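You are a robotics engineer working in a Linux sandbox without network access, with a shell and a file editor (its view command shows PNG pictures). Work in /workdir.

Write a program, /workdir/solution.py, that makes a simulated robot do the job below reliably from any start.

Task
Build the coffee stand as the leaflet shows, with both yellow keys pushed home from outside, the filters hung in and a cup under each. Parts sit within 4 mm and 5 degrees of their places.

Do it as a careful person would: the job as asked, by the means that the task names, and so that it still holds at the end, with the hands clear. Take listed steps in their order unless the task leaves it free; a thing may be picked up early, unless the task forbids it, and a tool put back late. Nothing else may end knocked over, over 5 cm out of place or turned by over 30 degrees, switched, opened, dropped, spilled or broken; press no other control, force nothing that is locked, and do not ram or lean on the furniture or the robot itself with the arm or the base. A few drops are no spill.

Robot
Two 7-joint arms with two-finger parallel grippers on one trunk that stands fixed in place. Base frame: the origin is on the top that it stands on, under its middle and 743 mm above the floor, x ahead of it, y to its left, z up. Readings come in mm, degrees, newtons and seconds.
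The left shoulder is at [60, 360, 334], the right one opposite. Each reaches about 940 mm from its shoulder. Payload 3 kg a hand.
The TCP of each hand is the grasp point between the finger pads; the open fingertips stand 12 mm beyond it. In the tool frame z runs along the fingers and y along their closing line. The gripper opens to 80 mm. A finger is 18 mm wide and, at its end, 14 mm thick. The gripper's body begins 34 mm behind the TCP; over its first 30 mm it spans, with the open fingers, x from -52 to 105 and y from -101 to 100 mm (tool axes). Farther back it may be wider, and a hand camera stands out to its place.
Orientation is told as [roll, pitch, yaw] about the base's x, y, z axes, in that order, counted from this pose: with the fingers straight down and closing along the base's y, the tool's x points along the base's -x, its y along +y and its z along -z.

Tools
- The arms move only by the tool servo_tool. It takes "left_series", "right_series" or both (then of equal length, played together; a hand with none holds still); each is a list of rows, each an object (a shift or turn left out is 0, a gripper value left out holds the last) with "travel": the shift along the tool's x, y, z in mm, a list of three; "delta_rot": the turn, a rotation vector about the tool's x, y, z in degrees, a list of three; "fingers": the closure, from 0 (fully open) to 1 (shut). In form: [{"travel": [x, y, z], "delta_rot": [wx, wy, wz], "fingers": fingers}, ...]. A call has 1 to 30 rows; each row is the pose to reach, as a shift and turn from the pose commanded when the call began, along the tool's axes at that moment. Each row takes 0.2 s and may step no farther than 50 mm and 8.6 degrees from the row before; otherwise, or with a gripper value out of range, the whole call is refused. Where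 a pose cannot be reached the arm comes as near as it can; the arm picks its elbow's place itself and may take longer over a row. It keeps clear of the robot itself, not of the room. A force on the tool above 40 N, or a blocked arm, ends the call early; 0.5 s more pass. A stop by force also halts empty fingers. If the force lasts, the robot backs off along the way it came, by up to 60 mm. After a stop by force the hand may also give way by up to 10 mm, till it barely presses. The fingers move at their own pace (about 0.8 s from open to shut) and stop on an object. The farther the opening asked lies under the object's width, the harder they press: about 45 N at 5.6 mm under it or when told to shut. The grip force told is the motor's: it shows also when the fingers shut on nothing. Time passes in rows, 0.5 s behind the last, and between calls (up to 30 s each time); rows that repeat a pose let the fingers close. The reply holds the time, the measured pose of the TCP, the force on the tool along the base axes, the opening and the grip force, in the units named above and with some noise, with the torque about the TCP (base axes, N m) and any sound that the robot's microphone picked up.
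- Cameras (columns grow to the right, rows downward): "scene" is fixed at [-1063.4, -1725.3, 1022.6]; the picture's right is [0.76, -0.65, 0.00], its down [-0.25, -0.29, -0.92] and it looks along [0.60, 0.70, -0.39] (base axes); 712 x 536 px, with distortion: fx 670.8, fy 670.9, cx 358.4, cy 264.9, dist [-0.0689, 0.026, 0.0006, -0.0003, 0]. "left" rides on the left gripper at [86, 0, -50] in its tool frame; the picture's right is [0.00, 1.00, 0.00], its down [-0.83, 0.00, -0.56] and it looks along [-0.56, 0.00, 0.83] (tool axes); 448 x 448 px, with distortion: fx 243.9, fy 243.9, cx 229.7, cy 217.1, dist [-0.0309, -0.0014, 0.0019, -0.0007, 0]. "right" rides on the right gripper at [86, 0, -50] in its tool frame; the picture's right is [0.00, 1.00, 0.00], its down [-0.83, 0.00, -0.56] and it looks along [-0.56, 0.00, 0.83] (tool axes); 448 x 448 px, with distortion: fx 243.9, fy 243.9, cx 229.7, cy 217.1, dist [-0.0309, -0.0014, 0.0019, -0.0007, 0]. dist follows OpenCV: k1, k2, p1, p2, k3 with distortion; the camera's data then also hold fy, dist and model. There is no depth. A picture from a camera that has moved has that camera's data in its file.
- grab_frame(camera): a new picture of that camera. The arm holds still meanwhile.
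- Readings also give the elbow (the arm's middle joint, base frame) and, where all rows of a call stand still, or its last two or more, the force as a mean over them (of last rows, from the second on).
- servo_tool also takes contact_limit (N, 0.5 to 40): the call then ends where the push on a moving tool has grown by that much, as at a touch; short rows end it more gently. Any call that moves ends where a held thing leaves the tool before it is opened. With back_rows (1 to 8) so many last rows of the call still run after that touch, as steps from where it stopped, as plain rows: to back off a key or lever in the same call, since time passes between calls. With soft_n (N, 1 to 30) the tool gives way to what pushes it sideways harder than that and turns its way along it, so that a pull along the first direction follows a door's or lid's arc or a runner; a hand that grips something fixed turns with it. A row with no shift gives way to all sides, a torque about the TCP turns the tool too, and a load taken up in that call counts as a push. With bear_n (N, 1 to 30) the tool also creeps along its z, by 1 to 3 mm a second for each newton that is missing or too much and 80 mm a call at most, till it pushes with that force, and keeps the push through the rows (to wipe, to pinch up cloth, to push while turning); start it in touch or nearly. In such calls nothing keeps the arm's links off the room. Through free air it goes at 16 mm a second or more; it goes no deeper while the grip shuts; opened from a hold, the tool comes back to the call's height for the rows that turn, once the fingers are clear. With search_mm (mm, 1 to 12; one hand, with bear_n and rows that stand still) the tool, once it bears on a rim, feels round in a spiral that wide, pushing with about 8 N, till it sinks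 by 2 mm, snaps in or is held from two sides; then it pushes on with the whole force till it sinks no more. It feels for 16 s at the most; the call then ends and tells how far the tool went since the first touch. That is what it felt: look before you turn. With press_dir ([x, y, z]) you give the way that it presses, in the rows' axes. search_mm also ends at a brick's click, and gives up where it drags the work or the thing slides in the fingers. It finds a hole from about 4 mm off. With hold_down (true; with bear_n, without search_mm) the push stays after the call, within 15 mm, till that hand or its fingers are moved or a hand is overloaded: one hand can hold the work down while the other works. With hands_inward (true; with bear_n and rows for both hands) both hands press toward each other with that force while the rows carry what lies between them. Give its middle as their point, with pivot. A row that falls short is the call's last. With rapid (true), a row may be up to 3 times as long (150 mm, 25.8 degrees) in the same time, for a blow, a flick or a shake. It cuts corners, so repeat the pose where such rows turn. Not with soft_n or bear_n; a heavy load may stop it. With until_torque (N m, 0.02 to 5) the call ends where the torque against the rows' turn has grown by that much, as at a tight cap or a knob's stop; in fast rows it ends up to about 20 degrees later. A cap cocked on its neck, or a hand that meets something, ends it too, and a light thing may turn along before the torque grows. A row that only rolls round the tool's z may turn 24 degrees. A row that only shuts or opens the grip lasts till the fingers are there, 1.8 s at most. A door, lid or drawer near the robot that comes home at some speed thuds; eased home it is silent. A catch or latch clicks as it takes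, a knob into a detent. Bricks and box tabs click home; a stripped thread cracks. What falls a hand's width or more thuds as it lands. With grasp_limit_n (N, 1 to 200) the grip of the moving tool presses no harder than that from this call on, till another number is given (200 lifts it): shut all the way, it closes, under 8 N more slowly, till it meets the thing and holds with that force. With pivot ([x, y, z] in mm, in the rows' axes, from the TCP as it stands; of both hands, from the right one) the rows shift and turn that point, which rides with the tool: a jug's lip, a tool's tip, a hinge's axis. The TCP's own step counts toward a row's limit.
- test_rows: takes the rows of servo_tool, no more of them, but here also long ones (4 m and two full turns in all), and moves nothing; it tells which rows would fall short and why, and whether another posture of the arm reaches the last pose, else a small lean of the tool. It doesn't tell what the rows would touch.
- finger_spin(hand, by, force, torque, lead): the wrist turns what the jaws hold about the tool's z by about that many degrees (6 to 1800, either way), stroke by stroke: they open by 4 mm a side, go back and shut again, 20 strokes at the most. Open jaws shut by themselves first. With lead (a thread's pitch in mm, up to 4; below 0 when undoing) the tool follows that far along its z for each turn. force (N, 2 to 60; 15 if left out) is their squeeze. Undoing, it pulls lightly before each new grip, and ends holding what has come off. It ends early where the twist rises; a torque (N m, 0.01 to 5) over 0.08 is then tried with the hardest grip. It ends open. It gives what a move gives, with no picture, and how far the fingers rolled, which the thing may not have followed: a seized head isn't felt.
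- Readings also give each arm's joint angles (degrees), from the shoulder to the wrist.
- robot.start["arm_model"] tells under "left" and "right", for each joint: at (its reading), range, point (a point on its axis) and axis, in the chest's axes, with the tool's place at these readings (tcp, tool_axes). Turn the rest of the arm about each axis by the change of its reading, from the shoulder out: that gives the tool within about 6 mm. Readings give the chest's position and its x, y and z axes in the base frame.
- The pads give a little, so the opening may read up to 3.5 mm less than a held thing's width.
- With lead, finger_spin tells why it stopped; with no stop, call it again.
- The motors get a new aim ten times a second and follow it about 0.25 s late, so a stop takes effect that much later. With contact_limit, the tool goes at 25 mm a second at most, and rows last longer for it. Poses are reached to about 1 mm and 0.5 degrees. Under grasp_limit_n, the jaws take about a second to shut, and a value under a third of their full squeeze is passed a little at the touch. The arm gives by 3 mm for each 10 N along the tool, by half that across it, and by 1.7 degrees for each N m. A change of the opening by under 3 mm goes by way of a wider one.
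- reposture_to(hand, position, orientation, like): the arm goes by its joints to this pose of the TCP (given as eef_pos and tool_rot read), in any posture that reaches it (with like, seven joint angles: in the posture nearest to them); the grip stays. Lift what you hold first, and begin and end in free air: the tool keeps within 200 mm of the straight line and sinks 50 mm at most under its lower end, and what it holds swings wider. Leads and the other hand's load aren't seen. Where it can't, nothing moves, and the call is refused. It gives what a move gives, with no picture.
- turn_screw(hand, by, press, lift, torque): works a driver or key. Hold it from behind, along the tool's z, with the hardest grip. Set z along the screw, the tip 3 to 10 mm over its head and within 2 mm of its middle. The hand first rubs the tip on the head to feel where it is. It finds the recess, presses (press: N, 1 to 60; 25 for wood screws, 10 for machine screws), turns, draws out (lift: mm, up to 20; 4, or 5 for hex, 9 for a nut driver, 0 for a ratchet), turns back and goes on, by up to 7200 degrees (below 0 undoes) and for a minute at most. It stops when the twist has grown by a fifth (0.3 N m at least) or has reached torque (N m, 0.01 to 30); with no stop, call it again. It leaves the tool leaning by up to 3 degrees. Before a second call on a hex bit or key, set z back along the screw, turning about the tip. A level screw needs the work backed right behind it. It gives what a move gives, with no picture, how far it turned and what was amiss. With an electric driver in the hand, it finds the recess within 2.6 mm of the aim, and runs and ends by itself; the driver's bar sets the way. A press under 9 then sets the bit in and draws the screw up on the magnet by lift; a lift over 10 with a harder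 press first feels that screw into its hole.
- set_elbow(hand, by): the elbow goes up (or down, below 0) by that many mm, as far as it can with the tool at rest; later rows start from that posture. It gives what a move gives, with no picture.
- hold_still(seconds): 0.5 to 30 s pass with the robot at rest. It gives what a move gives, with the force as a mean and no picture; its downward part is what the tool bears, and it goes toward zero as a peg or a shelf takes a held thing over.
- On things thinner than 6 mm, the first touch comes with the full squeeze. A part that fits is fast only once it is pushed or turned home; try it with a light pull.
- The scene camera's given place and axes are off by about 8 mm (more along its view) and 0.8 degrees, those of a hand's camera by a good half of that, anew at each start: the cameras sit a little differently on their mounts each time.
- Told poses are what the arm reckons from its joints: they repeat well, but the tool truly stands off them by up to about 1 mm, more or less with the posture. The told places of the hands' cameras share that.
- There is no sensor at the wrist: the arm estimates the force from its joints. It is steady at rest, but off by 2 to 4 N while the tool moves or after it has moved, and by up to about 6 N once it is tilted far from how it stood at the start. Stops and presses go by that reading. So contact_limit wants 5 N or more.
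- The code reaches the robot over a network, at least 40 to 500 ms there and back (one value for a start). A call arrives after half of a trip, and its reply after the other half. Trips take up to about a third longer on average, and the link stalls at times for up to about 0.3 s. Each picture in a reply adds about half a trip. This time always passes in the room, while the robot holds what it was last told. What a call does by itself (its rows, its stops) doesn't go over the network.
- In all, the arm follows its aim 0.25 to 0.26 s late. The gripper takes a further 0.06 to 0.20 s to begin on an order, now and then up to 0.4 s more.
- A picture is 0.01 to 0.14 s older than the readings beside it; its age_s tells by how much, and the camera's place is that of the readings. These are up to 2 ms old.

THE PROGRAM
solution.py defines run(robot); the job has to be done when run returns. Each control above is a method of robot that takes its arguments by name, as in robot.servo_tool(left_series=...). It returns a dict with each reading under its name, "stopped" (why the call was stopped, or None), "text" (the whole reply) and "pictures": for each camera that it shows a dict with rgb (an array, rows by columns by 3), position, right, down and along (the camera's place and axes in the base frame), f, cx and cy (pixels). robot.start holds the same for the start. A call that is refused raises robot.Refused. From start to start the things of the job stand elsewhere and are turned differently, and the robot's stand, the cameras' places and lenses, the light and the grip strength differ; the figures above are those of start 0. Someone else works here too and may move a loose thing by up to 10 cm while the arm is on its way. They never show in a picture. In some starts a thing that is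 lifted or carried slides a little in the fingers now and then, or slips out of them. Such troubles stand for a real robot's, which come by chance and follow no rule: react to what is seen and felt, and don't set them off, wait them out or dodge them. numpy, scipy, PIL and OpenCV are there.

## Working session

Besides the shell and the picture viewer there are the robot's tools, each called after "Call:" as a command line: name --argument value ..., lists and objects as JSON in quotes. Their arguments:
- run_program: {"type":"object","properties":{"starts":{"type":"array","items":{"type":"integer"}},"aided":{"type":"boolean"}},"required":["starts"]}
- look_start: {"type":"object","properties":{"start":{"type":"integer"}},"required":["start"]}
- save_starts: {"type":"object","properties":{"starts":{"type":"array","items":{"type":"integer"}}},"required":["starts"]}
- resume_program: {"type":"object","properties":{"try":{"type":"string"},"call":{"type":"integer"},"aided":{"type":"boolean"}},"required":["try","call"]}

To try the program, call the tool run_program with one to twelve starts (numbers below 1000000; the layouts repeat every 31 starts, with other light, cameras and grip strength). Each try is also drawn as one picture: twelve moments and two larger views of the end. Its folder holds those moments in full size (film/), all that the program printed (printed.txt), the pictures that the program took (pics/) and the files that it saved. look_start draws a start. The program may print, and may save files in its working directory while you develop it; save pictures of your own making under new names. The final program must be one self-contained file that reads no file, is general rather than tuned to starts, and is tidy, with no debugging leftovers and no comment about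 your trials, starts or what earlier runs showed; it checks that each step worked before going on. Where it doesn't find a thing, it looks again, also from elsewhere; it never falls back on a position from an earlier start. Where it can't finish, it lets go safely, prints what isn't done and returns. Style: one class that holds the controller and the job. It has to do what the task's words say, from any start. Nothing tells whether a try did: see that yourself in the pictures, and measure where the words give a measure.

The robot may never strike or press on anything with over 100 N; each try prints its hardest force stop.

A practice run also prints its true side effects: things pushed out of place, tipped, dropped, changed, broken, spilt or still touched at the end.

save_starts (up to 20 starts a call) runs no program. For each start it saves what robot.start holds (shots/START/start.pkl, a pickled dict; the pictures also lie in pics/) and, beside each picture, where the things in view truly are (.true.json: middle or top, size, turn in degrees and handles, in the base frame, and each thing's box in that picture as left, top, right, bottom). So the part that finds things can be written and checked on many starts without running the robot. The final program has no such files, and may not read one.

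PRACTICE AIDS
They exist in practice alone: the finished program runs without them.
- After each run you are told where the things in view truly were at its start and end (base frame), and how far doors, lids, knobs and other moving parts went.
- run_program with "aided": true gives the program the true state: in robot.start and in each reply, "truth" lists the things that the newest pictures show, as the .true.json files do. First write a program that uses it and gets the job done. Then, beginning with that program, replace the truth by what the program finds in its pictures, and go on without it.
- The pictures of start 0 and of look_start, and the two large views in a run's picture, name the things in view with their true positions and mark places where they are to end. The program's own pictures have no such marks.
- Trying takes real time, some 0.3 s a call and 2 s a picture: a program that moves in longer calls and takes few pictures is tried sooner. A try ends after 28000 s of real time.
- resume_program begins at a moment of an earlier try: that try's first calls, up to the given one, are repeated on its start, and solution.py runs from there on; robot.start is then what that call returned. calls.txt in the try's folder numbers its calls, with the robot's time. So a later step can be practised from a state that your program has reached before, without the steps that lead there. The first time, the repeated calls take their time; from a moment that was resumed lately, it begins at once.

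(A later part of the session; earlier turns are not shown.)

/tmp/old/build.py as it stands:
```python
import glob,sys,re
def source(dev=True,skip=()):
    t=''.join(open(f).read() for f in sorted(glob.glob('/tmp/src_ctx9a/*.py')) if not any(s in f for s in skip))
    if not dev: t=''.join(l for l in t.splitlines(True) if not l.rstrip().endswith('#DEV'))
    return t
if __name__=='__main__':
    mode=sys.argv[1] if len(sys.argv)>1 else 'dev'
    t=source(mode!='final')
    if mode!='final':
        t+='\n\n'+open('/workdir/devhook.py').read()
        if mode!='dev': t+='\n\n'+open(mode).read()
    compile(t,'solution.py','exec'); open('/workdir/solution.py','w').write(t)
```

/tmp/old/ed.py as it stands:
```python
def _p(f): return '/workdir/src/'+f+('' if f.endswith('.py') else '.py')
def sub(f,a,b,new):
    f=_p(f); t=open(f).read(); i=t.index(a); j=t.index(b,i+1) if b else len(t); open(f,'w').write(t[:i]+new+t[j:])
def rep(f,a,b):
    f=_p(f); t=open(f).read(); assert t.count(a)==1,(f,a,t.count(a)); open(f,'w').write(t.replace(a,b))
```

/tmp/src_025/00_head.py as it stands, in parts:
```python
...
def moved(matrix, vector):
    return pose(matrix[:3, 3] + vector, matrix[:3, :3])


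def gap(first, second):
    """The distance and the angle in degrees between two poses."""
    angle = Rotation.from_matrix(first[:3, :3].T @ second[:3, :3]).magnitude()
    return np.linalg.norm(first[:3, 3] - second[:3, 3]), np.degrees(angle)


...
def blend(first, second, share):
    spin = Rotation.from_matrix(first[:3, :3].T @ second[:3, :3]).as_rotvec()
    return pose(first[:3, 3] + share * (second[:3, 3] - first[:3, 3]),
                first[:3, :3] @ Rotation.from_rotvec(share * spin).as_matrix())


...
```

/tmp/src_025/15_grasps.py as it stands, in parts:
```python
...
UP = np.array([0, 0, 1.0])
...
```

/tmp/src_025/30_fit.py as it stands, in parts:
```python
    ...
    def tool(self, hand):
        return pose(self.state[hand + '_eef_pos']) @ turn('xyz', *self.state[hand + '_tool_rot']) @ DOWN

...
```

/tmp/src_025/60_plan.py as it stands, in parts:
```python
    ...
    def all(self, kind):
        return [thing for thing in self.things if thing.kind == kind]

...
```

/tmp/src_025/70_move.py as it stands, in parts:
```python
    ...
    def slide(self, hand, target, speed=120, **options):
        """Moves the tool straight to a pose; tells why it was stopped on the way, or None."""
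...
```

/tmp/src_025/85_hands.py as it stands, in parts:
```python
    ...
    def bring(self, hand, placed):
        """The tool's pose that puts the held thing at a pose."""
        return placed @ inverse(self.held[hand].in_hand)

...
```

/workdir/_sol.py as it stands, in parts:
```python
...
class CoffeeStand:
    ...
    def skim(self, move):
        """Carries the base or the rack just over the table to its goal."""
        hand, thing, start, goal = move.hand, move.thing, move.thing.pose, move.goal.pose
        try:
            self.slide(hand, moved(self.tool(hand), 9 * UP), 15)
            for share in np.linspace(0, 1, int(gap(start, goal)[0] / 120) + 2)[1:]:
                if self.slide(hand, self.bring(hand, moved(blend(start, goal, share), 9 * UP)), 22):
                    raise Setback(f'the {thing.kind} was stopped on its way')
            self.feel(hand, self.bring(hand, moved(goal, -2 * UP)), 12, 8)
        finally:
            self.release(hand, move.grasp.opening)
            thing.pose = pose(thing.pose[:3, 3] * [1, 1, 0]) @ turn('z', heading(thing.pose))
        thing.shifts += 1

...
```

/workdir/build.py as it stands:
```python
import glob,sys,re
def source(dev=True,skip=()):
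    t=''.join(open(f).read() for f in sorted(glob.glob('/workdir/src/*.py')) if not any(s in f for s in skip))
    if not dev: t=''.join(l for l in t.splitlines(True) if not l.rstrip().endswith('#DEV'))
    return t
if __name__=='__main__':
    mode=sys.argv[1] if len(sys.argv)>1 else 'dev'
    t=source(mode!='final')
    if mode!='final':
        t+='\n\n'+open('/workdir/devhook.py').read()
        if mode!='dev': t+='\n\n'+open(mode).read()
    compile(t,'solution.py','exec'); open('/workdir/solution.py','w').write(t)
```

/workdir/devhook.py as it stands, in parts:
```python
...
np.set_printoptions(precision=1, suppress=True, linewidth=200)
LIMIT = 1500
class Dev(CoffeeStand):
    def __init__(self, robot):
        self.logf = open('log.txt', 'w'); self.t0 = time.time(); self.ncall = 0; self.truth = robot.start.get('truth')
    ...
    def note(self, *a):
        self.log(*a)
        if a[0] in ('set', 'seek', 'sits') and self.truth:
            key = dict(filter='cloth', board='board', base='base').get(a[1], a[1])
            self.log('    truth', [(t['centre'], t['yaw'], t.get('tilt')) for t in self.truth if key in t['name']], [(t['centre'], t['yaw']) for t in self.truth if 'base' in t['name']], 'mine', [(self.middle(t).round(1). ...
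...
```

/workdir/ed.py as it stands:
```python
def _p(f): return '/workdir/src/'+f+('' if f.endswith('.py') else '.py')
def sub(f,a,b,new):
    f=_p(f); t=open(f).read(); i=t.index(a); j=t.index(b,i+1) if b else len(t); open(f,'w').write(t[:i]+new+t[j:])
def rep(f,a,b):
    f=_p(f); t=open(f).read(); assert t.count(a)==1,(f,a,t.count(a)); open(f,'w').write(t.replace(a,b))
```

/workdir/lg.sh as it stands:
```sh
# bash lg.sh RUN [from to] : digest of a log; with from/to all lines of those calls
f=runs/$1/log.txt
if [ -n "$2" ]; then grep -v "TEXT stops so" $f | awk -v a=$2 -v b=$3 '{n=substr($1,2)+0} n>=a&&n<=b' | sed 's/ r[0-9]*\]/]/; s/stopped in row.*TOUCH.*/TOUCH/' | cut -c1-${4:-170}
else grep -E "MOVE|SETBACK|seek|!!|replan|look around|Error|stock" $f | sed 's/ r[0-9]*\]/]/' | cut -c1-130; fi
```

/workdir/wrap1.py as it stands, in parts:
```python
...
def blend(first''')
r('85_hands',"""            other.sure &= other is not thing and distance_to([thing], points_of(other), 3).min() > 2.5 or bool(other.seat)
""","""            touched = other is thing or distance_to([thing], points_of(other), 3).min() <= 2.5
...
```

```bash
cd /workdir; bash lg.sh 020_start39 108 204 150 | grep -v "repos\|look\|confirm"; python3 - <<'E'
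import glob,re,pickle,numpy as np
for d in sorted(glob.glob('/workdir/runs/02[0124]_start*/log.txt')):
    L=open(d).read(); n=L.count('MOVE base'); s=L.count('base slipped')
    if s: print(d.split('/')[3],'layout',int(d.split('start')[1].split('/')[0].split('_')[0])%31,'moves',n,'slips',s,'other slips',L.count('slipped')-s)
E
grep -o "^[0-9]* \|ba:[lr][0-9]*" v/dry_c.txt | tr -d '\n' | sed 's/\([0-9]* ba\)/ \1/g' | cut -c1-600
```

```text
[112 194s]   servo l  [ 203.3 -119.2   81.3] F [ 1.2 -1.2  0.9] op 59.8 
[113 196s]   servo l contac=7 [ 203.1 -110.9   41.2] F [-0.1 -0.3  1. ] op 59.8 TOUCH
[114 198s]   servo l  [ 202.7 -111.    41.3] F [-3.2  0.8  1.6] op 41.9 
[115 199s]   servo l  [ 203.4 -110.5   46.2] F [  0.4   1.  -11.9] op 41.9 
[118 204s]   servo l  [208.  -96.9  55.8] F [ 0.6 -0.3 -0.5] op 41.6 
[119 205s]   servo l  [208.  -96.9  55.8] F [ 0.6 -0.2 -0.5] op 59.8 
[120 206s]   servo l  [ 208.2 -102.6   80.6] F [ 0.6  0.1 -1.2] op 59.8 
[121 207s]   servo l  [ 208.7 -114.1  144.2] F [ 0.7 -0.1 -1.2] op 59.8 
[121 207s] SETBACK the base slipped out of the fingers
[121 207s] CHECKPOINT 121
[122 209s]   servo l  [ 208.7 -114.2  143.9] F [ 1.  -0.3 -1.2] op 79.8 
[129 216s] seek base True [ 205.7 -102.8   15. ] [ 0. -0.  1.] 0.88 False
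[129 216s]     truth [([207.0, -102.0, 15.0], -178.0, 0)] [([207.0, -102.0, 15.0], -178.0)] mine [([205.7, -102.8, 15.0], 2)]
[129 216s] MOVE base left to None False [265.7 137.2  -0. ] cost 1.1 w 43
[130 219s]   servo l  [ 186.6 -152.2  220.9] F [-0.8 -0.5 -1. ] op 59.8 
[133 222s]   servo l  [ 207.  -112.6   80.9] F [0.6 0.5 0.2] op 59.8 
[134 225s]   servo l contac=7 [ 207.5 -103.9   41.2] F [-0.4  0.7  0.3] op 59.8 TOUCH
[135 226s]   servo l  [ 206.6 -104.1   41.1] F [-3.3  1.8  0. ] op 41.9 
[136 228s]   servo l  [ 207.1 -104.6   49.9] F [ -0.1  -0.9 -12.3] op 41.9 
[139 232s]   servo l  [209.8 -95.6  54.6] F [-0.1 -0.7  0.9] op 42.4 
[140 233s]   servo l  [209.8 -95.6  54.6] F [-0.1 -0.7  0.8] op 60.3 
[141 234s]   servo l  [ 210.2 -100.1   78.9] F [ 0.1 -1.1 -1. ] op 60.3 
[142 236s]   servo l  [ 210.5 -113.7  142.8] F [-0.1 -0.7 -1.6] op 60.3 
[142 236s] SETBACK the base slipped out of the fingers
[142 236s] CHECKPOINT 142
[143 237s]   servo l  [ 210.4 -113.8  142.7] F [-0.4 -0.3 -1.3] op 80.1 
[150 245s] seek base True [ 208.3 -102.3   15. ] [0. 0. 1.] 0.82 False
[150 245s]     truth [([209.0, -102.0, 15.0], -177.0, 0)] [([209.0, -102.0, 15.0], -177.0)] mine [([208.3, -102.3, 15.0], 3)]
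[150 245s] MOVE base right to None False [268.3 137.7  -0. ] cost 1.1 w 43
[154 254s]   servo r  [  96.2 -762.3  459.9] F [ 1.  -1.7  0.1] op 59.8 
[159 262s]   servo r  [206.9 -85.3  79.1] F [ 0.3  0.1 -0.7] op 59.8 
[160 265s]   servo r contac=7 [ 208.8 -102.9   42.1] F [-0.1 -2.   0.7] op 59.8 TOUCH
[161 266s]   servo r  [ 208.6 -102.8   42. ] F [-0.2 -1.9  0.1] op 41.9 
[162 268s]   servo r  [ 208.8 -102.1   51.7] F [ -0.2   0.5 -10.4] op 41.9 
[165 274s]   servo r  [220.2 -54.8  50.9] F [-0.1  1.3 -1.5] op 41.6 
[166 275s]   servo r  [220.2 -54.8  50.9] F [-0.2  1.2 -1.4] op 59.8 
[167 277s]   servo r  [219.3 -44.4  73.2] F [-0.1 -0.6 -1.1] op 59.8 
[168 278s]   servo r  [215.  -18.4 133.6] F [ 0.7 -1.5 -0.8] op 59.8 
[168 278s] SETBACK the base slipped out of the fingers
[168 278s] CHECKPOINT 168
[169 279s]   servo r  [215.2 -18.5 133.4] F [ 0.8 -1.4 -0.8] op 79.8 
[176 286s] seek base True [215.2 -72.6  15. ] [ 0. -0.  1.] 0.88 False
[176 286s]     truth [([216.0, -74.0, 15.0], -175.0, 0)] [([216.0, -74.0, 15.0], -175.0)] mine [([215.2, -72.6, 15.0], 6)]
[176 286s] MOVE base right to None False [275.2 143.4  -0. ] cost 1.4 w 43
[177 288s]   servo r  [285.4  40.2 196.1] F [-1.2 -2.8 -0.8] op 59.8 
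[181 293s]   servo r  [213.7 -55.7  78.6] F [-1.4 -0.2 -0.4] op 59.8 
[182 296s]   servo r contac=7 [216.  -71.6  42. ] F [-0.8  0.   1.9] op 59.8 TOUCH
[183 298s]   servo r  [215.8 -71.3  42.6] F [-0.5 -0.7  5.6] op 41.9 
[186 302s]   servo r  [215.9 -71.2  49.9] F [ 0.3 -0.9  0.4] op 41.6 
[187 304s]   servo r  [215.8 -71.2  49.9] F [ 0.2 -0.7  0.3] op 59.5 
[188 305s]   servo r  [215.1 -61.8  73. ] F [-0.2 -0.9  0.8] op 59.5 
[189 306s]   servo r  [212.4 -33.9 132.7] F [ 1.2 -0.1 -1.4] op 59.5 
[189 306s] SETBACK the base slipped out of the fingers
[189 306s] CHECKPOINT 189
[190 307s]   servo r  [212.3 -33.8 132.3] F [ 1.3 -0.4 -1.4] op 79.6 
[197 315s] seek base True [214.8 -75.   15. ] [0. 0. 1.] 0.82 False
[197 315s]     truth [([216.0, -75.0, 15.0], -174.0, 0)] [([216.0, -75.0, 15.0], -174.0)] mine [([214.8, -75.0, 15.0], 6)]
[197 315s] MOVE base left to None False [274.8 141.   -0. ] cost 2.4 w 43
[201 325s]   servo l  [ 95.2 763.5 459.4] F [ 0.7  0.4 -0.7] op 60.1 
020_start34 layout 3 moves 3 slips 2 other slips 0
020_start39 layout 8 moves 5 slips 4 other slips 4
020_start41 layout 10 moves 2 slips 1 other slips 2
021_start53 layout 22 moves 3 slips 2 other slips 3
021_start61 layout 30 moves 3 slips 2 other slips 1
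022_start63 layout 1 moves 3 slips 1 other slips 0
022_start64 layout 2 moves 2 slips 1 other slips 0
022_start65 layout 3 moves 3 slips 3 other slips 0
022_start66 layout 4 moves 3 slips 2 other slips 1
022_start69 layout 7 moves 3 slips 2 other slips 0
024_start120 layout 27 moves 3 slips 2 other slips 3
024_start123 layout 30 moves 2 slips 2 other slips 0
 0 ba:l 01 ba:l 02 ba:l 03 ba:l 04 ba:l 05 ba:l 06 ba:l 07 ba:l 08 ba:l 129 ba:l 010 ba:l 011 ba:l 012 ba:l 013 ba:l 014 ba:l 1215 ba:l 016 ba:l 017 ba:l 018 ba:l 019 ba:l 020 ba:l 021 ba:l 022 ba:l 023 ba:l 024 ba:l 025 ba:l 026 ba:l 027 ba:l 028 ba:l 029 ba:l 030 ba:l0       
```

```bash
cd /workdir; python3 - <<'E'
from ed import *
rep('85_hands','''        """Carries the base or the rack just over the table to its goal."""
        hand, thing, start, goal = move.hand, move.thing, move.thing.pose, move.goal.pose
        try:
            self.slide(hand, moved(self.tool(hand), 9 * UP), 15)
            for share in np.linspace(0, 1, int(gap(start, goal)[0] / 120) + 2)[1:]:
                if self.slide(hand, self.bring(hand, moved(blend(start, goal, share), 9 * UP)), 22):
''','''        """Carries the base or the rack just over the table to its goal.

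        The base's shallow seats give little hold: it is slid where the hand leans, or where lifting it has failed.
        """
        hand, thing, start, goal = move.hand, move.thing, move.thing.pose, move.goal.pose
        weak = self.tool(hand)[2, 2] > -0.99 or any(kind == 'base' for _, kind, _ in self.failures)
        rise = (0 if thing.kind == 'base' and weak else 9) * UP
        try:
            self.slide(hand, moved(self.tool(hand), rise), 15)
            for share in np.linspace(0, 1, int(gap(start, goal)[0] / 120) + 2)[1:]:
                if self.slide(hand, self.bring(hand, moved(blend(start, goal, share), rise)), 22):
''')
s=open('devhook.py').read()
if 'STOP_AFTER_BASE' not in s:
    s=s.replace("LIMIT = 1500\n","LIMIT = 1500\nSTOP_AFTER_BASE = True\n").replace("        if a[0] in ('set', 'seek', 'sits') and self.truth:","        if STOP_AFTER_BASE and a[0] == 'MOVE' and a[1] != 'base' and self.all('base')[0].shifts and self.site is None: raise SystemExit('base done')\n        if a[0] in ('set', 'seek', 'sits') and self.truth:")
    open('devhook.py','w').write(s)
E
python3 build.py dev
```

```text
(no output)
```

Call:
run_program --starts '[132,39,123,65]' --aided true

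```text
start 132: the program ran to its end; ended at 741 s after 379 calls; force stops 9, the hardest at 40 N; side effects: none; picture: runs/026_start132/film.png
truly, at the start (base frame, mm): coffee stand base middle [203.0, -111.0, 15.0], turned -178.0 degrees; filter board middle [354.0, 213.0, 7.0], turned 3.0 degrees; painted upright middle [267.0, 357.0, 7.0], turned -11.0 degrees; tenon key middle [402.0, 2.0, 11.0], turned 173.0 degrees; enamel cup middle [417.0, 98.0, 29.0], turned -87.0 degrees; cloth filter middle [120.0, -515.0, 17.0], turned 134.0 degrees; painted upright middle [317.0, -263.0, 7.0], turned -27.0 degrees; tenon key middle [460.0, -456.0, 11.0], turned 91.0 degrees; enamel cup middle [455.0, -137.0, 29.0], turned 177.0 degrees; cloth filter middle [447.0, -223.0, 27.0], turned -51.0 degrees; leaflet middle [631.0, -118.0, 133.0], turned -92.0 degrees; filter drying rack middle [275.0, -415.0, 50.0], turned -90.0 degrees
truly, at the end (base frame, mm): coffee stand base middle [276.0, 143.0, 15.0], turned -151.0 degrees; filter board middle [549.0, 343.0, 7.0], turned 121.0 degrees; painted upright middle [267.0, 357.0, 7.0], turned -11.0 degrees; tenon key middle [569.0, -522.0, 11.0], turned 74.0 degrees; enamel cup middle [355.0, 449.0, 29.0], turned -106.0 degrees; cloth filter middle [120.0, -515.0, 17.0], turned 134.0 degrees; painted upright middle [317.0, -263.0, 7.0], turned -27.0 degrees; tenon key middle [460.0, -456.0, 11.0], turned 91.0 degrees; enamel cup middle [455.0, -137.0, 29.0], turned 177.0 degrees; cloth filter middle [447.0, -223.0, 27.0], turned -51.0 degrees
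^^^^^^^^^^^^^^^^^^^^^^^^^^^^^^^^^^^^^^^^^^^^^^
  File "solution.py", line 2610, in note
    if STOP_AFTER_BASE and a[0] == 'MOVE' and a[1] != 'base' and self.all('base')[0].shifts and self.site is None: raise SystemExit('base done')
                                                                                                                   ^^^^^^^^^^^^^^^^^^^^^^^^^^^^^
SystemExit: base done

start 39: the program ran to its end; ended at 542 s after 319 calls; force stops 6, the hardest at 40 N; side effects: none; picture: runs/026_start39/film.png
truly, at the start (base frame, mm): coffee stand base middle [203.0, -111.0, 15.0], turned -178.0 degrees; filter board middle [354.0, 213.0, 7.0], turned 3.0 degrees; painted upright middle [267.0, 357.0, 7.0], turned -11.0 degrees; tenon key middle [402.0, 2.0, 11.0], turned 173.0 degrees; enamel cup middle [417.0, 98.0, 29.0], turned -87.0 degrees; cloth filter middle [120.0, -515.0, 17.0], turned 134.0 degrees; painted upright middle [317.0, -263.0, 7.0], turned -27.0 degrees; tenon key middle [460.0, -456.0, 11.0], turned 91.0 degrees; enamel cup middle [455.0, -136.0, 29.0], turned 177.0 degrees; cloth filter middle [447.0, -223.0, 27.0], turned -51.0 degrees; leaflet middle [631.0, -118.0, 133.0], turned -92.0 degrees; filter drying rack middle [276.0, -415.0, 50.0], turned -90.0 degrees
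truly, at the end (base frame, mm): coffee stand base middle [282.0, 151.0, 15.0], turned -152.0 degrees; filter board middle [510.0, 390.0, 7.0], turned 125.0 degrees; painted upright middle [267.0, 357.0, 7.0], turned -11.0 degrees; enamel cup middle [572.0, -505.0, 29.0], turned -138.0 degrees; cloth filter middle [120.0, -515.0, 17.0], turned 134.0 degrees; painted upright middle [317.0, -263.0, 7.0], turned -26.0 degrees; tenon key middle [460.0, -456.0, 11.0], turned 91.0 degrees; enamel cup middle [455.0, -136.0, 29.0], turned 177.0 degrees; cloth filter middle [447.0, -223.0, 27.0], turned -51.0 degrees; leaflet middle [631.0, -118.0, 133.0], turned -92.0 degrees
^^^^^^^^^^^^^^^^^^^^^^^^^^^^^^^^^^^^^^^^^^^^^^
  File "solution.py", line 2610, in note
    if STOP_AFTER_BASE and a[0] == 'MOVE' and a[1] != 'base' and self.all('base')[0].shifts and self.site is None: raise SystemExit('base done')
                                                                                                                   ^^^^^^^^^^^^^^^^^^^^^^^^^^^^^
SystemExit: base done

start 123: the program ran to its end; ended at 231 s after 125 calls; force stops 0; side effects: none; picture: runs/026_start123/film.png
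truly, at the start (base frame, mm): coffee stand base middle [223.0, -202.0, 15.0], turned -95.0 degrees; filter board middle [307.0, 37.0, 7.0], turned 0.0 degrees; painted upright middle [274.0, 208.0, 7.0], turned 5.0 degrees; tenon key middle [364.0, -118.0, 11.0], turned 142.0 degrees; enamel cup middle [480.0, -131.0, 29.0], turned 32.0 degrees; cloth filter middle [140.0, -589.0, 65.0], turned -103.0 degrees; painted upright middle [262.0, -411.0, 7.0], turned -4.0 degrees; tenon key middle [441.0, -461.0, 11.0], turned 144.0 degrees; enamel cup middle [451.0, -332.0, 29.0], turned -117.0 degrees; cloth filter middle [242.0, -613.0, 65.0], turned -103.0 degrees; leaflet middle [639.0, -200.0, 133.0], turned -90.0 degrees
truly, at the end (base frame, mm): coffee stand base middle [336.0, -49.0, 15.0], turned -90.0 degrees; filter board middle [510.0, 277.0, 7.0], turned -58.0 degrees; painted upright middle [274.0, 208.0, 7.0], turned 5.0 degrees; tenon key middle [492.0, -588.0, 11.0], turned -1.0 degrees; enamel cup middle [480.0, -131.0, 29.0], turned 32.0 degrees; cloth filter middle [140.0, -589.0, 65.0], turned -103.0 degrees; painted upright middle [262.0, -411.0, 7.0], turned -4.0 degrees; tenon key middle [441.0, -461.0, 11.0], turned 144.0 degrees; enamel cup middle [451.0, -332.0, 29.0], turned -117.0 degrees; cloth filter middle [242.0, -613.0, 65.0], turned -103.0 degrees; leaflet middle [639.0, -200.0, 133.0], turned -90.0 degrees
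^^^^^^^^^^^^^^^^^^^^^^^^^^^^^^^^^^^^^^^^^^^^^^
  File "solution.py", line 2610, in note
    if STOP_AFTER_BASE and a[0] == 'MOVE' and a[1] != 'base' and self.all('base')[0].shifts and self.site is None: raise SystemExit('base done')
                                                                                                                   ^^^^^^^^^^^^^^^^^^^^^^^^^^^^^
SystemExit: base done

start 65: the program ran to its end; ended at 263 s after 142 calls; force stops 0; side effects: none; picture: runs/026_start65/film.png
truly, at the start (base frame, mm): coffee stand base middle [197.0, -140.0, 15.0], turned -92.0 degrees; filter board middle [293.0, 104.0, 7.0], turned 0.0 degrees; painted upright middle [299.0, 255.0, 7.0], turned -25.0 degrees; tenon key middle [443.0, -30.0, 11.0], turned 130.0 degrees; enamel cup middle [412.0, -156.0, 29.0], turned 86.0 degrees; cloth filter middle [151.0, -634.0, 17.0], turned 168.0 degrees; painted upright middle [274.0, -365.0, 7.0], turned 0.0 degrees; tenon key middle [436.0, -337.0, 11.0], turned 102.0 degrees; enamel cup middle [342.0, -267.0, 29.0], turned -118.0 degrees; cloth filter middle [327.0, -573.0, 19.0], turned -119.0 degrees; leaflet middle [588.0, -221.0, 133.0], turned -90.0 degrees
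truly, at the end (base frame, mm): coffee stand base middle [312.0, -7.0, 15.0], turned -90.0 degrees; filter board middle [529.0, 217.0, 7.0], turned 111.0 degrees; painted upright middle [299.0, 255.0, 7.0], turned -25.0 degrees; tenon key middle [416.0, -738.0, 11.0], turned 25.0 degrees; enamel cup middle [512.0, -592.0, 29.0], turned 102.0 degrees; cloth filter middle [151.0, -634.0, 17.0], turned 168.0 degrees; painted upright middle [274.0, -365.0, 7.0], turned 0.0 degrees; tenon key middle [436.0, -337.0, 11.0], turned 102.0 degrees; enamel cup middle [342.0, -267.0, 29.0], turned -118.0 degrees; cloth filter middle [327.0, -573.0, 19.0], turned -119.0 degrees; leaflet middle [588.0, -221.0, 133.0], turned -90.0 degrees
^^^^^^^^^^^^^^^^^^^^^^^^^^^^^^^^^^^^^^^^^^^^^^
  File "solution.py", line 2610, in note
    if STOP_AFTER_BASE and a[0] == 'MOVE' and a[1] != 'base' and self.all('base')[0].shifts and self.site is None: raise SystemExit('base done')
                                                                                                                   ^^^^^^^^^^^^^^^^^^^^^^^^^^^^^
SystemExit: base done
```

```bash
cd /workdir; for s in 132 123 65; do echo == $s; awk '/MOVE base/{p=1} p' runs/026_start$s/log.txt | grep -v "repos\|look\|confirm\|TEXT stops\|CHECK" | sed 's/ r[0-9]*\]/]/; s/stopped in row.*TOUCH.*/TOUCH/; s/the force on the tool passed its limit/FORCE/' | grep "MOVE\|SETBACK\|op 4[0-9]\|FORCE\|TOUCH\|seek\|op [0-9]\.\|truth" | cut -c1-150 | head -70; done
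```

```text
== 132
[92 198s] MOVE base left to None False [275.3 129.3  -0. ] cost 0.5 w 43
[101 221s]   servo l contac=7 [ 203.1 -111.8   40.7] F [-0.3 -1.2  1.8] op 60.2 TOUCH
[102 223s]   servo l  [ 202.8 -111.8   40.7] F [-0.1 -1.1  1.6] op 41.8 
[103 224s]   servo l  [ 202.8 -111.8   40.7] F [ 0.  -1.   1.8] op 41.8 
[105 228s]   servo l  [212.9 -78.5  43.5] F [ 0.3 -0.4  0.3] op 42.0 
[108 233s] SETBACK the base slipped out of the fingers
[118 246s] seek base True [ 209.2 -102.    15. ] [-0. -0.  1.] 0.88 False
[118 246s]     truth [([210.0, -102.0, 15.0], -177.0, 0)] [([210.0, -102.0, 15.0], -177.0)] mine [([209.2, -102.0, 15.0], 3)]
[118 246s] MOVE base right to None False [269.2 138.   -0. ] cost 1.1 w 43
[128 274s]   servo r contac=7 [ 211.1 -101.7   42.2] F [1.8 1.5 1.5] op 59.6 TOUCH
[129 276s]   servo r  [ 210.7 -101.7   42.3] F [1.9 1.4 0.9] op 41.8 
[130 276s]   servo r  [ 210.7 -101.7   42.3] F [2.2 1.4 1.4] op 41.8 
[131 278s]   servo r  [212.4 -90.9  42.4] F [2.8 4.7 1. ] op 41.8 stopped in row 5 (right hand): FORCE at 40 N (the readings are from after the
[134 284s] SETBACK the base was stopped on its way
[142 294s] seek base True [212.  -96.8  15. ] [ 0. -0.  1.] 0.81 False
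[142 294s]     truth [([212.0, -98.0, 15.0], -177.0, 0)] [([212.0, -98.0, 15.0], -177.0)] mine [([212.0, -96.8, 15.0], 3)]
[142 294s] MOVE base left to None False [272.  131.2  -0. ] cost 1.1 w 43
[152 320s]   servo l contac=7 [211.8 -98.5  40.7] F [-0.5 -0.7  1.2] op 60.0 TOUCH
[153 322s]   servo l  [211.9 -98.5  40.8] F [-0.6 -0.6  0.5] op 41.8 
[154 323s]   servo l  [211.9 -98.5  40.8] F [-0.5 -0.4  0.6] op 41.8 
[157 329s]   servo l  [220.7 -63.7  43.6] F [-0.2 -0.2  1. ] op 41.8 
[160 334s] SETBACK the base slipped out of the fingers
[175 350s] seek base True [216.6 -86.7  15. ] [0. 0. 1.] 0.88 False
[175 350s]     truth [([217.0, -87.0, 15.0], -176.0, 0)] [([217.0, -87.0, 15.0], -176.0)] mine [([216.6, -86.7, 15.0], 4)]
[175 350s] MOVE base right to None False [276.6 141.3  -0. ] cost 1.5 w 43
[186 379s]   servo r contac=7 [218.5 -85.2  42.2] F [1.9 1.6 3. ] op 59.8 TOUCH
[187 380s]   servo r  [217.7 -85.4  42.4] F [2.4 1.6 2.9] op 41.8 
[188 382s]   servo r  [217.7 -85.4  42.4] F [2.4 1.6 2.1] op 41.8 
[189 383s]   servo r  [218.9 -78.8  42.4] F [2.3 3.3 1.4] op 41.8 stopped in row 4 (right hand): FORCE at 40 N (the readings are from after the
[192 387s] SETBACK the base was stopped on its way
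[200 398s] seek base True [218.5 -82.8  15. ] [ 0. -0.  1.] 0.78 False
[200 398s]     truth [([219.0, -84.0, 15.0], -176.0, 0)] [([219.0, -84.0, 15.0], -176.0)] mine [([218.5, -82.8, 15.0], 4)]
[200 398s] MOVE base left to None False [278.5 145.2  -0. ] cost 2.3 w 43
[210 424s]   servo l contac=7 [218.5 -81.9  41.6] F [0.4 1.  1.1] op 59.8 TOUCH
[211 426s]   servo l  [218.5 -81.8  41.6] F [0.1 1.7 1.7] op 41.8 
[212 427s]   servo l  [218.5 -81.8  41.6] F [0.4 1.  0.6] op 41.8 
[215 433s]   servo l  [229.2 -45.   44.6] F [1.2 0.2 1.1] op 41.8 
[218 438s] SETBACK the base slipped out of the fingers
[232 462s] seek base True [225.9 -63.4  15. ] [ 0. -0.  1.] 0.87 False
[232 462s]     truth [([226.0, -64.0, 15.0], -175.0, 0)] [([226.0, -64.0, 15.0], -175.0)] mine [([225.9, -63.4, 15.0], 5)]
[232 462s] MOVE base right to None False [273.9 140.6  -0. ] cost 2.6 w 43
[239 479s]   servo r contac=7 [226.7 -64.1  42.3] F [ 0.3 -0.7 -0.4] op 59.8 stopped in row 22 (right hand): FORCE at 40 N (the readings are from afte
[240 481s]   servo r  [227.  -64.   42.1] F [ 0.1 -1.   0.1] op 41.8 
[241 482s]   servo r  [227.  -64.   42.1] F [ 0.5 -1.  -0.1] op 41.8 
[243 485s]   servo r  [230.9 -39.9  45.2] F [ 1.4  0.7 -0.2] op 41.8 
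[246 490s] SETBACK the base slipped out of the fingers
[254 500s] seek base True [230.5 -54.1  15. ] [ 0. -0.  1.] 0.86 False
[254 500s]     truth [([230.0, -55.0, 15.0], -174.0, 0)] [([230.0, -55.0, 15.0], -174.0)] mine [([230.5, -54.1, 15.0], 6)]
[254 500s] MOVE base right to None False [278.5 149.9  -0. ] cost 2.1 w 43
[260 515s]   servo r contac=7 [230.5 -55.1  40. ] F [ 0.8 -0.5  1.1] op 59.8 stopped in row 22 (right hand): FORCE at 40 N (the readings are from afte
[261 517s]   servo r  [230.9 -55.   40.1] F [1.3 0.  0.8] op 41.9 
[262 518s]   servo r  [230.9 -55.   40.1] F [1.1 0.7 0.4] op 41.9 
[263 519s]   servo r  [230.8 -53.9  39.7] F [-0.6  1.   0.9] op 41.9 stopped in row 3 (right hand): FORCE at 40 N (the readings are from after the
[266 523s] SETBACK the base was stopped on its way
[279 547s] seek base True [230.  -54.1  15. ] [0. 0. 1.] 0.88 False
[279 547s]     truth [([230.0, -54.0, 15.0], -174.0, 0)] [([230.0, -54.0, 15.0], -174.0)] mine [([230.0, -54.1, 15.0], 6)]
[279 547s] MOVE base left to None False [278.  149.9  -0. ] cost 3.0 w 43
[285 561s]   servo l contac=7 [231.2 -54.6  41.7] F [1.2 0.5 1.3] op 59.6 TOUCH
[286 563s]   servo l  [230.  -54.4  41.8] F [-2.7  2.2  2.5] op 41.8 
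[287 564s]   servo l  [230.  -54.4  41.8] F [-2.3  1.   1.1] op 41.8 
[290 570s]   servo l  [239.4 -18.6  44.5] F [ 0.3 -0.1  1.2] op 41.8 
[293 575s] SETBACK the base slipped out of the fingers
[302 586s] seek base True [237.7 -34.8  15. ] [ 0. -0.  1.] 0.89 False
[302 586s]     truth [([237.0, -35.0, 15.0], -173.0, 0)] [([237.0, -35.0, 15.0], -173.0)] mine [([237.7, -34.8, 15.0], 7)]
[302 586s] MOVE base right to None False [285.7 157.2  -0. ] cost 3.3 w 43
[312 613s]   servo r contac=7 [239.2 -35.8  42.3] F [ 0.1 -0.3  1.4] op 59.8 TOUCH
[313 614s]   servo r  [238.4 -35.9  42.6] F [-2.6  0.5  1. ] op 41.8 
[314 615s]   servo r  [238.4 -36.   42.6] F [-3.2  0.1  0.9] op 41.8 
[315 616s]   servo r  [238.6 -35.1  42.8] F [-1.   0.1  1.2] op 41.8 stopped in row 3 (right hand): FORCE at 40 N (the readings are from after the
[318 621s] SETBACK the base was stopped on its way
== 123
[75 144s] MOVE base left to None False [343.6 -58.1   0. ] cost 0.3 w 43
[83 164s]   servo l contac=7 [ 223.5 -203.    40. ] F [-0.3  0.4  1.2] op 59.8 TOUCH
[84 166s]   servo l  [ 223.7 -202.6   40.2] F [ 2.1 -2.3  0.3] op 41.8 
[85 167s]   servo l  [ 222.9 -202.3   46.9] F [ -1.3   1.1 -13.2] op 41.8 
[88 171s]   servo l  [ 223.2 -203.7   54. ] F [-1.3 -0.1  1.1] op 41.2 
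[91 175s] SETBACK the base slipped out of the fingers
[103 191s] seek base True [ 222.7 -205.4   15. ] [ 0. -0.  1.] 0.84 False
[103 191s]     truth [([223.0, -205.0, 15.0], -95.0, 0)] [([223.0, -205.0, 15.0], -95.0)] mine [([222.7, -205.4, 15.0], 85)]
[103 191s] MOVE base left to None False [342.7 -49.4  -0. ] cost 0.9 w 43
[109 204s]   servo l contac=7 [ 224.2 -205.7   41.7] F [-0.4  1.3  2. ] op 60.0 TOUCH
[110 206s]   servo l  [ 224.2 -205.6   41.8] F [-0.5  1.3  1.5] op 41.6 
[111 207s]   servo l  [ 224.2 -205.6   41.8] F [-0.2  1.   1.8] op 41.6 
[112 212s]   servo l  [ 280.6 -129.    41.9] F [-4.9 -7.1  0.8] op 41.8 
[113 217s]   servo l  [343.1 -49.2  41.8] F [-4.5 -5.7  3.8] op 41.8 
[114 218s]   servo l contac=12 [343.1 -49.3  41.8] F [-6.1 -2.3  9.6] op 41.6 
[125 231s] seek base True [336.2 -49.3  15. ] [-0. -0.  1.] 0.84 False
[125 231s]     truth [([336.0, -49.0, 15.0], -90.0, 0)] [([336.0, -49.0, 15.0], -90.0)] mine [([336.2, -49.3, 15.0], 90)]
[125 231s] MOVE upright right to 1 True [336.4  75.7  10. ] cost 2.5 w 50
    self.note('MOVE', move.thing.kind, move.hand, *(('to', move.goal.side, move.goal.final, move.goal.pose[:3, 3]) if move.goal else ['pinch']), 'cost
    if STOP_AFTER_BASE and a[0] == 'MOVE' and a[1] != 'base' and self.all('base')[0].shifts and self.site is None: raise SystemExit('base done')
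== 65
[95 182s] MOVE base left to None False [316.7   4.1  -0. ] cost 0.2 w 43
[104 203s]   servo l contac=7 [ 196.2 -140.7   39.4] F [-0.9 -1.4  0.7] op 60.0 TOUCH
[105 205s]   servo l  [ 196.4 -139.7   39.8] F [-0.6  0.1  0. ] op 42.0 
[108 209s]   servo l  [ 196.9 -140.6   46.7] F [-2.1 -0.8  0.8] op 42.0 
[111 213s] SETBACK the base slipped out of the fingers
[121 225s] seek base True [ 196.4 -139.4   15. ] [0. 0. 1.] 0.88 False
[121 225s]     truth [([197.0, -139.0, 15.0], -92.0, 0)] [([197.0, -139.0, 15.0], -92.0)] mine [([196.4, -139.4, 15.0], 88)]
[121 225s] MOVE base left to None False [316.4  -7.4  -0. ] cost 0.7 w 43
[126 237s]   servo l contac=7 [ 194.  -138.1   39.2] F [-1.  -0.9  2.9] op 59.9 TOUCH
[127 239s]   servo l  [ 194.  -138.6   39.4] F [-1.4 -4.9  2.3] op 42.0 
[128 240s]   servo l  [ 194.  -138.6   39.4] F [-1.3 -5.   2.7] op 42.0 
[129 244s]   servo l  [254.  -73.5  39.4] F [-4.1 -5.   1.9] op 42.0 
[130 249s]   servo l  [316.2  -6.5  39.8] F [-7.  -2.   2.6] op 42.0 
[131 250s]   servo l contac=12 [316.2  -6.5  39.8] F [-9.5  0.7  8.3] op 42.0 
[142 263s] seek base True [312.   -6.8  15. ] [ 0. -0.  1.] 0.86 False
[142 263s]     truth [([312.0, -7.0, 15.0], -90.0, 0)] [([312.0, -7.0, 15.0], -90.0)] mine [([312.0, -6.8, 15.0], 90)]
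[142 263s] MOVE filter right to None False [ 292.7 -668.7   53.5] cost 11.0 w 13.5
    self.note('MOVE', move.thing.kind, move.hand, *(('to', move.goal.side, move.goal.final, move.goal.pose[:3, 3]) if move.goal else ['pinch']), 'cost
    if STOP_AFTER_BASE and a[0] == 'MOVE' and a[1] != 'base' and self.all('base')[0].shifts and self.site is None: raise SystemExit('base done')
```

```bash
cd /workdir; ls; md5sum solution.py /tmp/final_025.py; diff -r src /tmp/src_025; ls runs | tail -20
```

```text
__pycache__
_sol.py
all5.sh
build.py
data.py
dev.py
devhook.py
diag.py
dry.py
e1.py
e2.py
e20.py
e3.py
e4.py
ed.py
geo.py
kin.py
lg.sh
lg2.sh
lib0.py
meas.py
mkfull.py
mont.py
par.sh
pics
pk.py
plan2d.py
pr.sh
resume.txt
runs
shots
shots.py
solution.py
src
start0
sv
t1.py
t10.py
t11.py
t12.py
t13.py
t14.py
t15.py
t16.py
t17.py
t18.py
t19.py
t2.py
t20.py
t21.py
t22.py
t23.py
t24.py
t25.py
t26.py
t27.py
t28.py
t29.py
t3.py
t30.py
t31.py
t32.py
t33.py
t34.py
t35.py
t36.py
t37.py
t4.py
t40.py
t41.py
t42.py
t43.py
t44.py
t45.py
t46.py
t47.py
t48.py
t49.py
t5.py
t50.py
t51.py
t52.py
t53.py
t54.py
t55.py
t56.py
t57.py
t58.py
t59.py
t6.py
t60.py
t61.py
t62.py
t63.py
t64.py
t65.py
t66.py
t67.py
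t7.py
t70.py
t71.py
t72.py
t73.py
t8.py
t9.py
tab.py
v
wrap1.py
266b933cf6ed78c68281d935e4315b63  solution.py
bc38efb0646cb8ae328d677a4466bb93  /tmp/final_025.py
diff -r src/85_hands.py /tmp/src_025/85_hands.py
254,257c254
<         """Carries the base or the rack just over the table to its goal.
< 
<         The base's shallow seats give little hold: it is slid where the hand leans, or where lifting it has failed.
<         """
---
>         """Carries the base or the rack just over the table to its goal."""
259,260d255
<         weak = self.tool(hand)[2, 2] > -0.99 or any(kind == 'base' for _, kind, _ in self.failures)
<         rise = (0 if thing.kind == 'base' and weak else 9) * UP
262c257
<             self.slide(hand, moved(self.tool(hand), rise), 15)
---
>             self.slide(hand, moved(self.tool(hand), 9 * UP), 15)
264c259
<                 if self.slide(hand, self.bring(hand, moved(blend(start, goal, share), rise)), 22):
---
>                 if self.slide(hand, self.bring(hand, moved(blend(start, goal, share), 9 * UP)), 22):
024_start120
024_start121
024_start122
024_start123
025_start124
025_start125
025_start126
025_start127
025_start128
025_start129
025_start130
025_start131
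025_start132
025_start133
025_start134
025_start135
026_start123
026_start132
026_start39
026_start65
```

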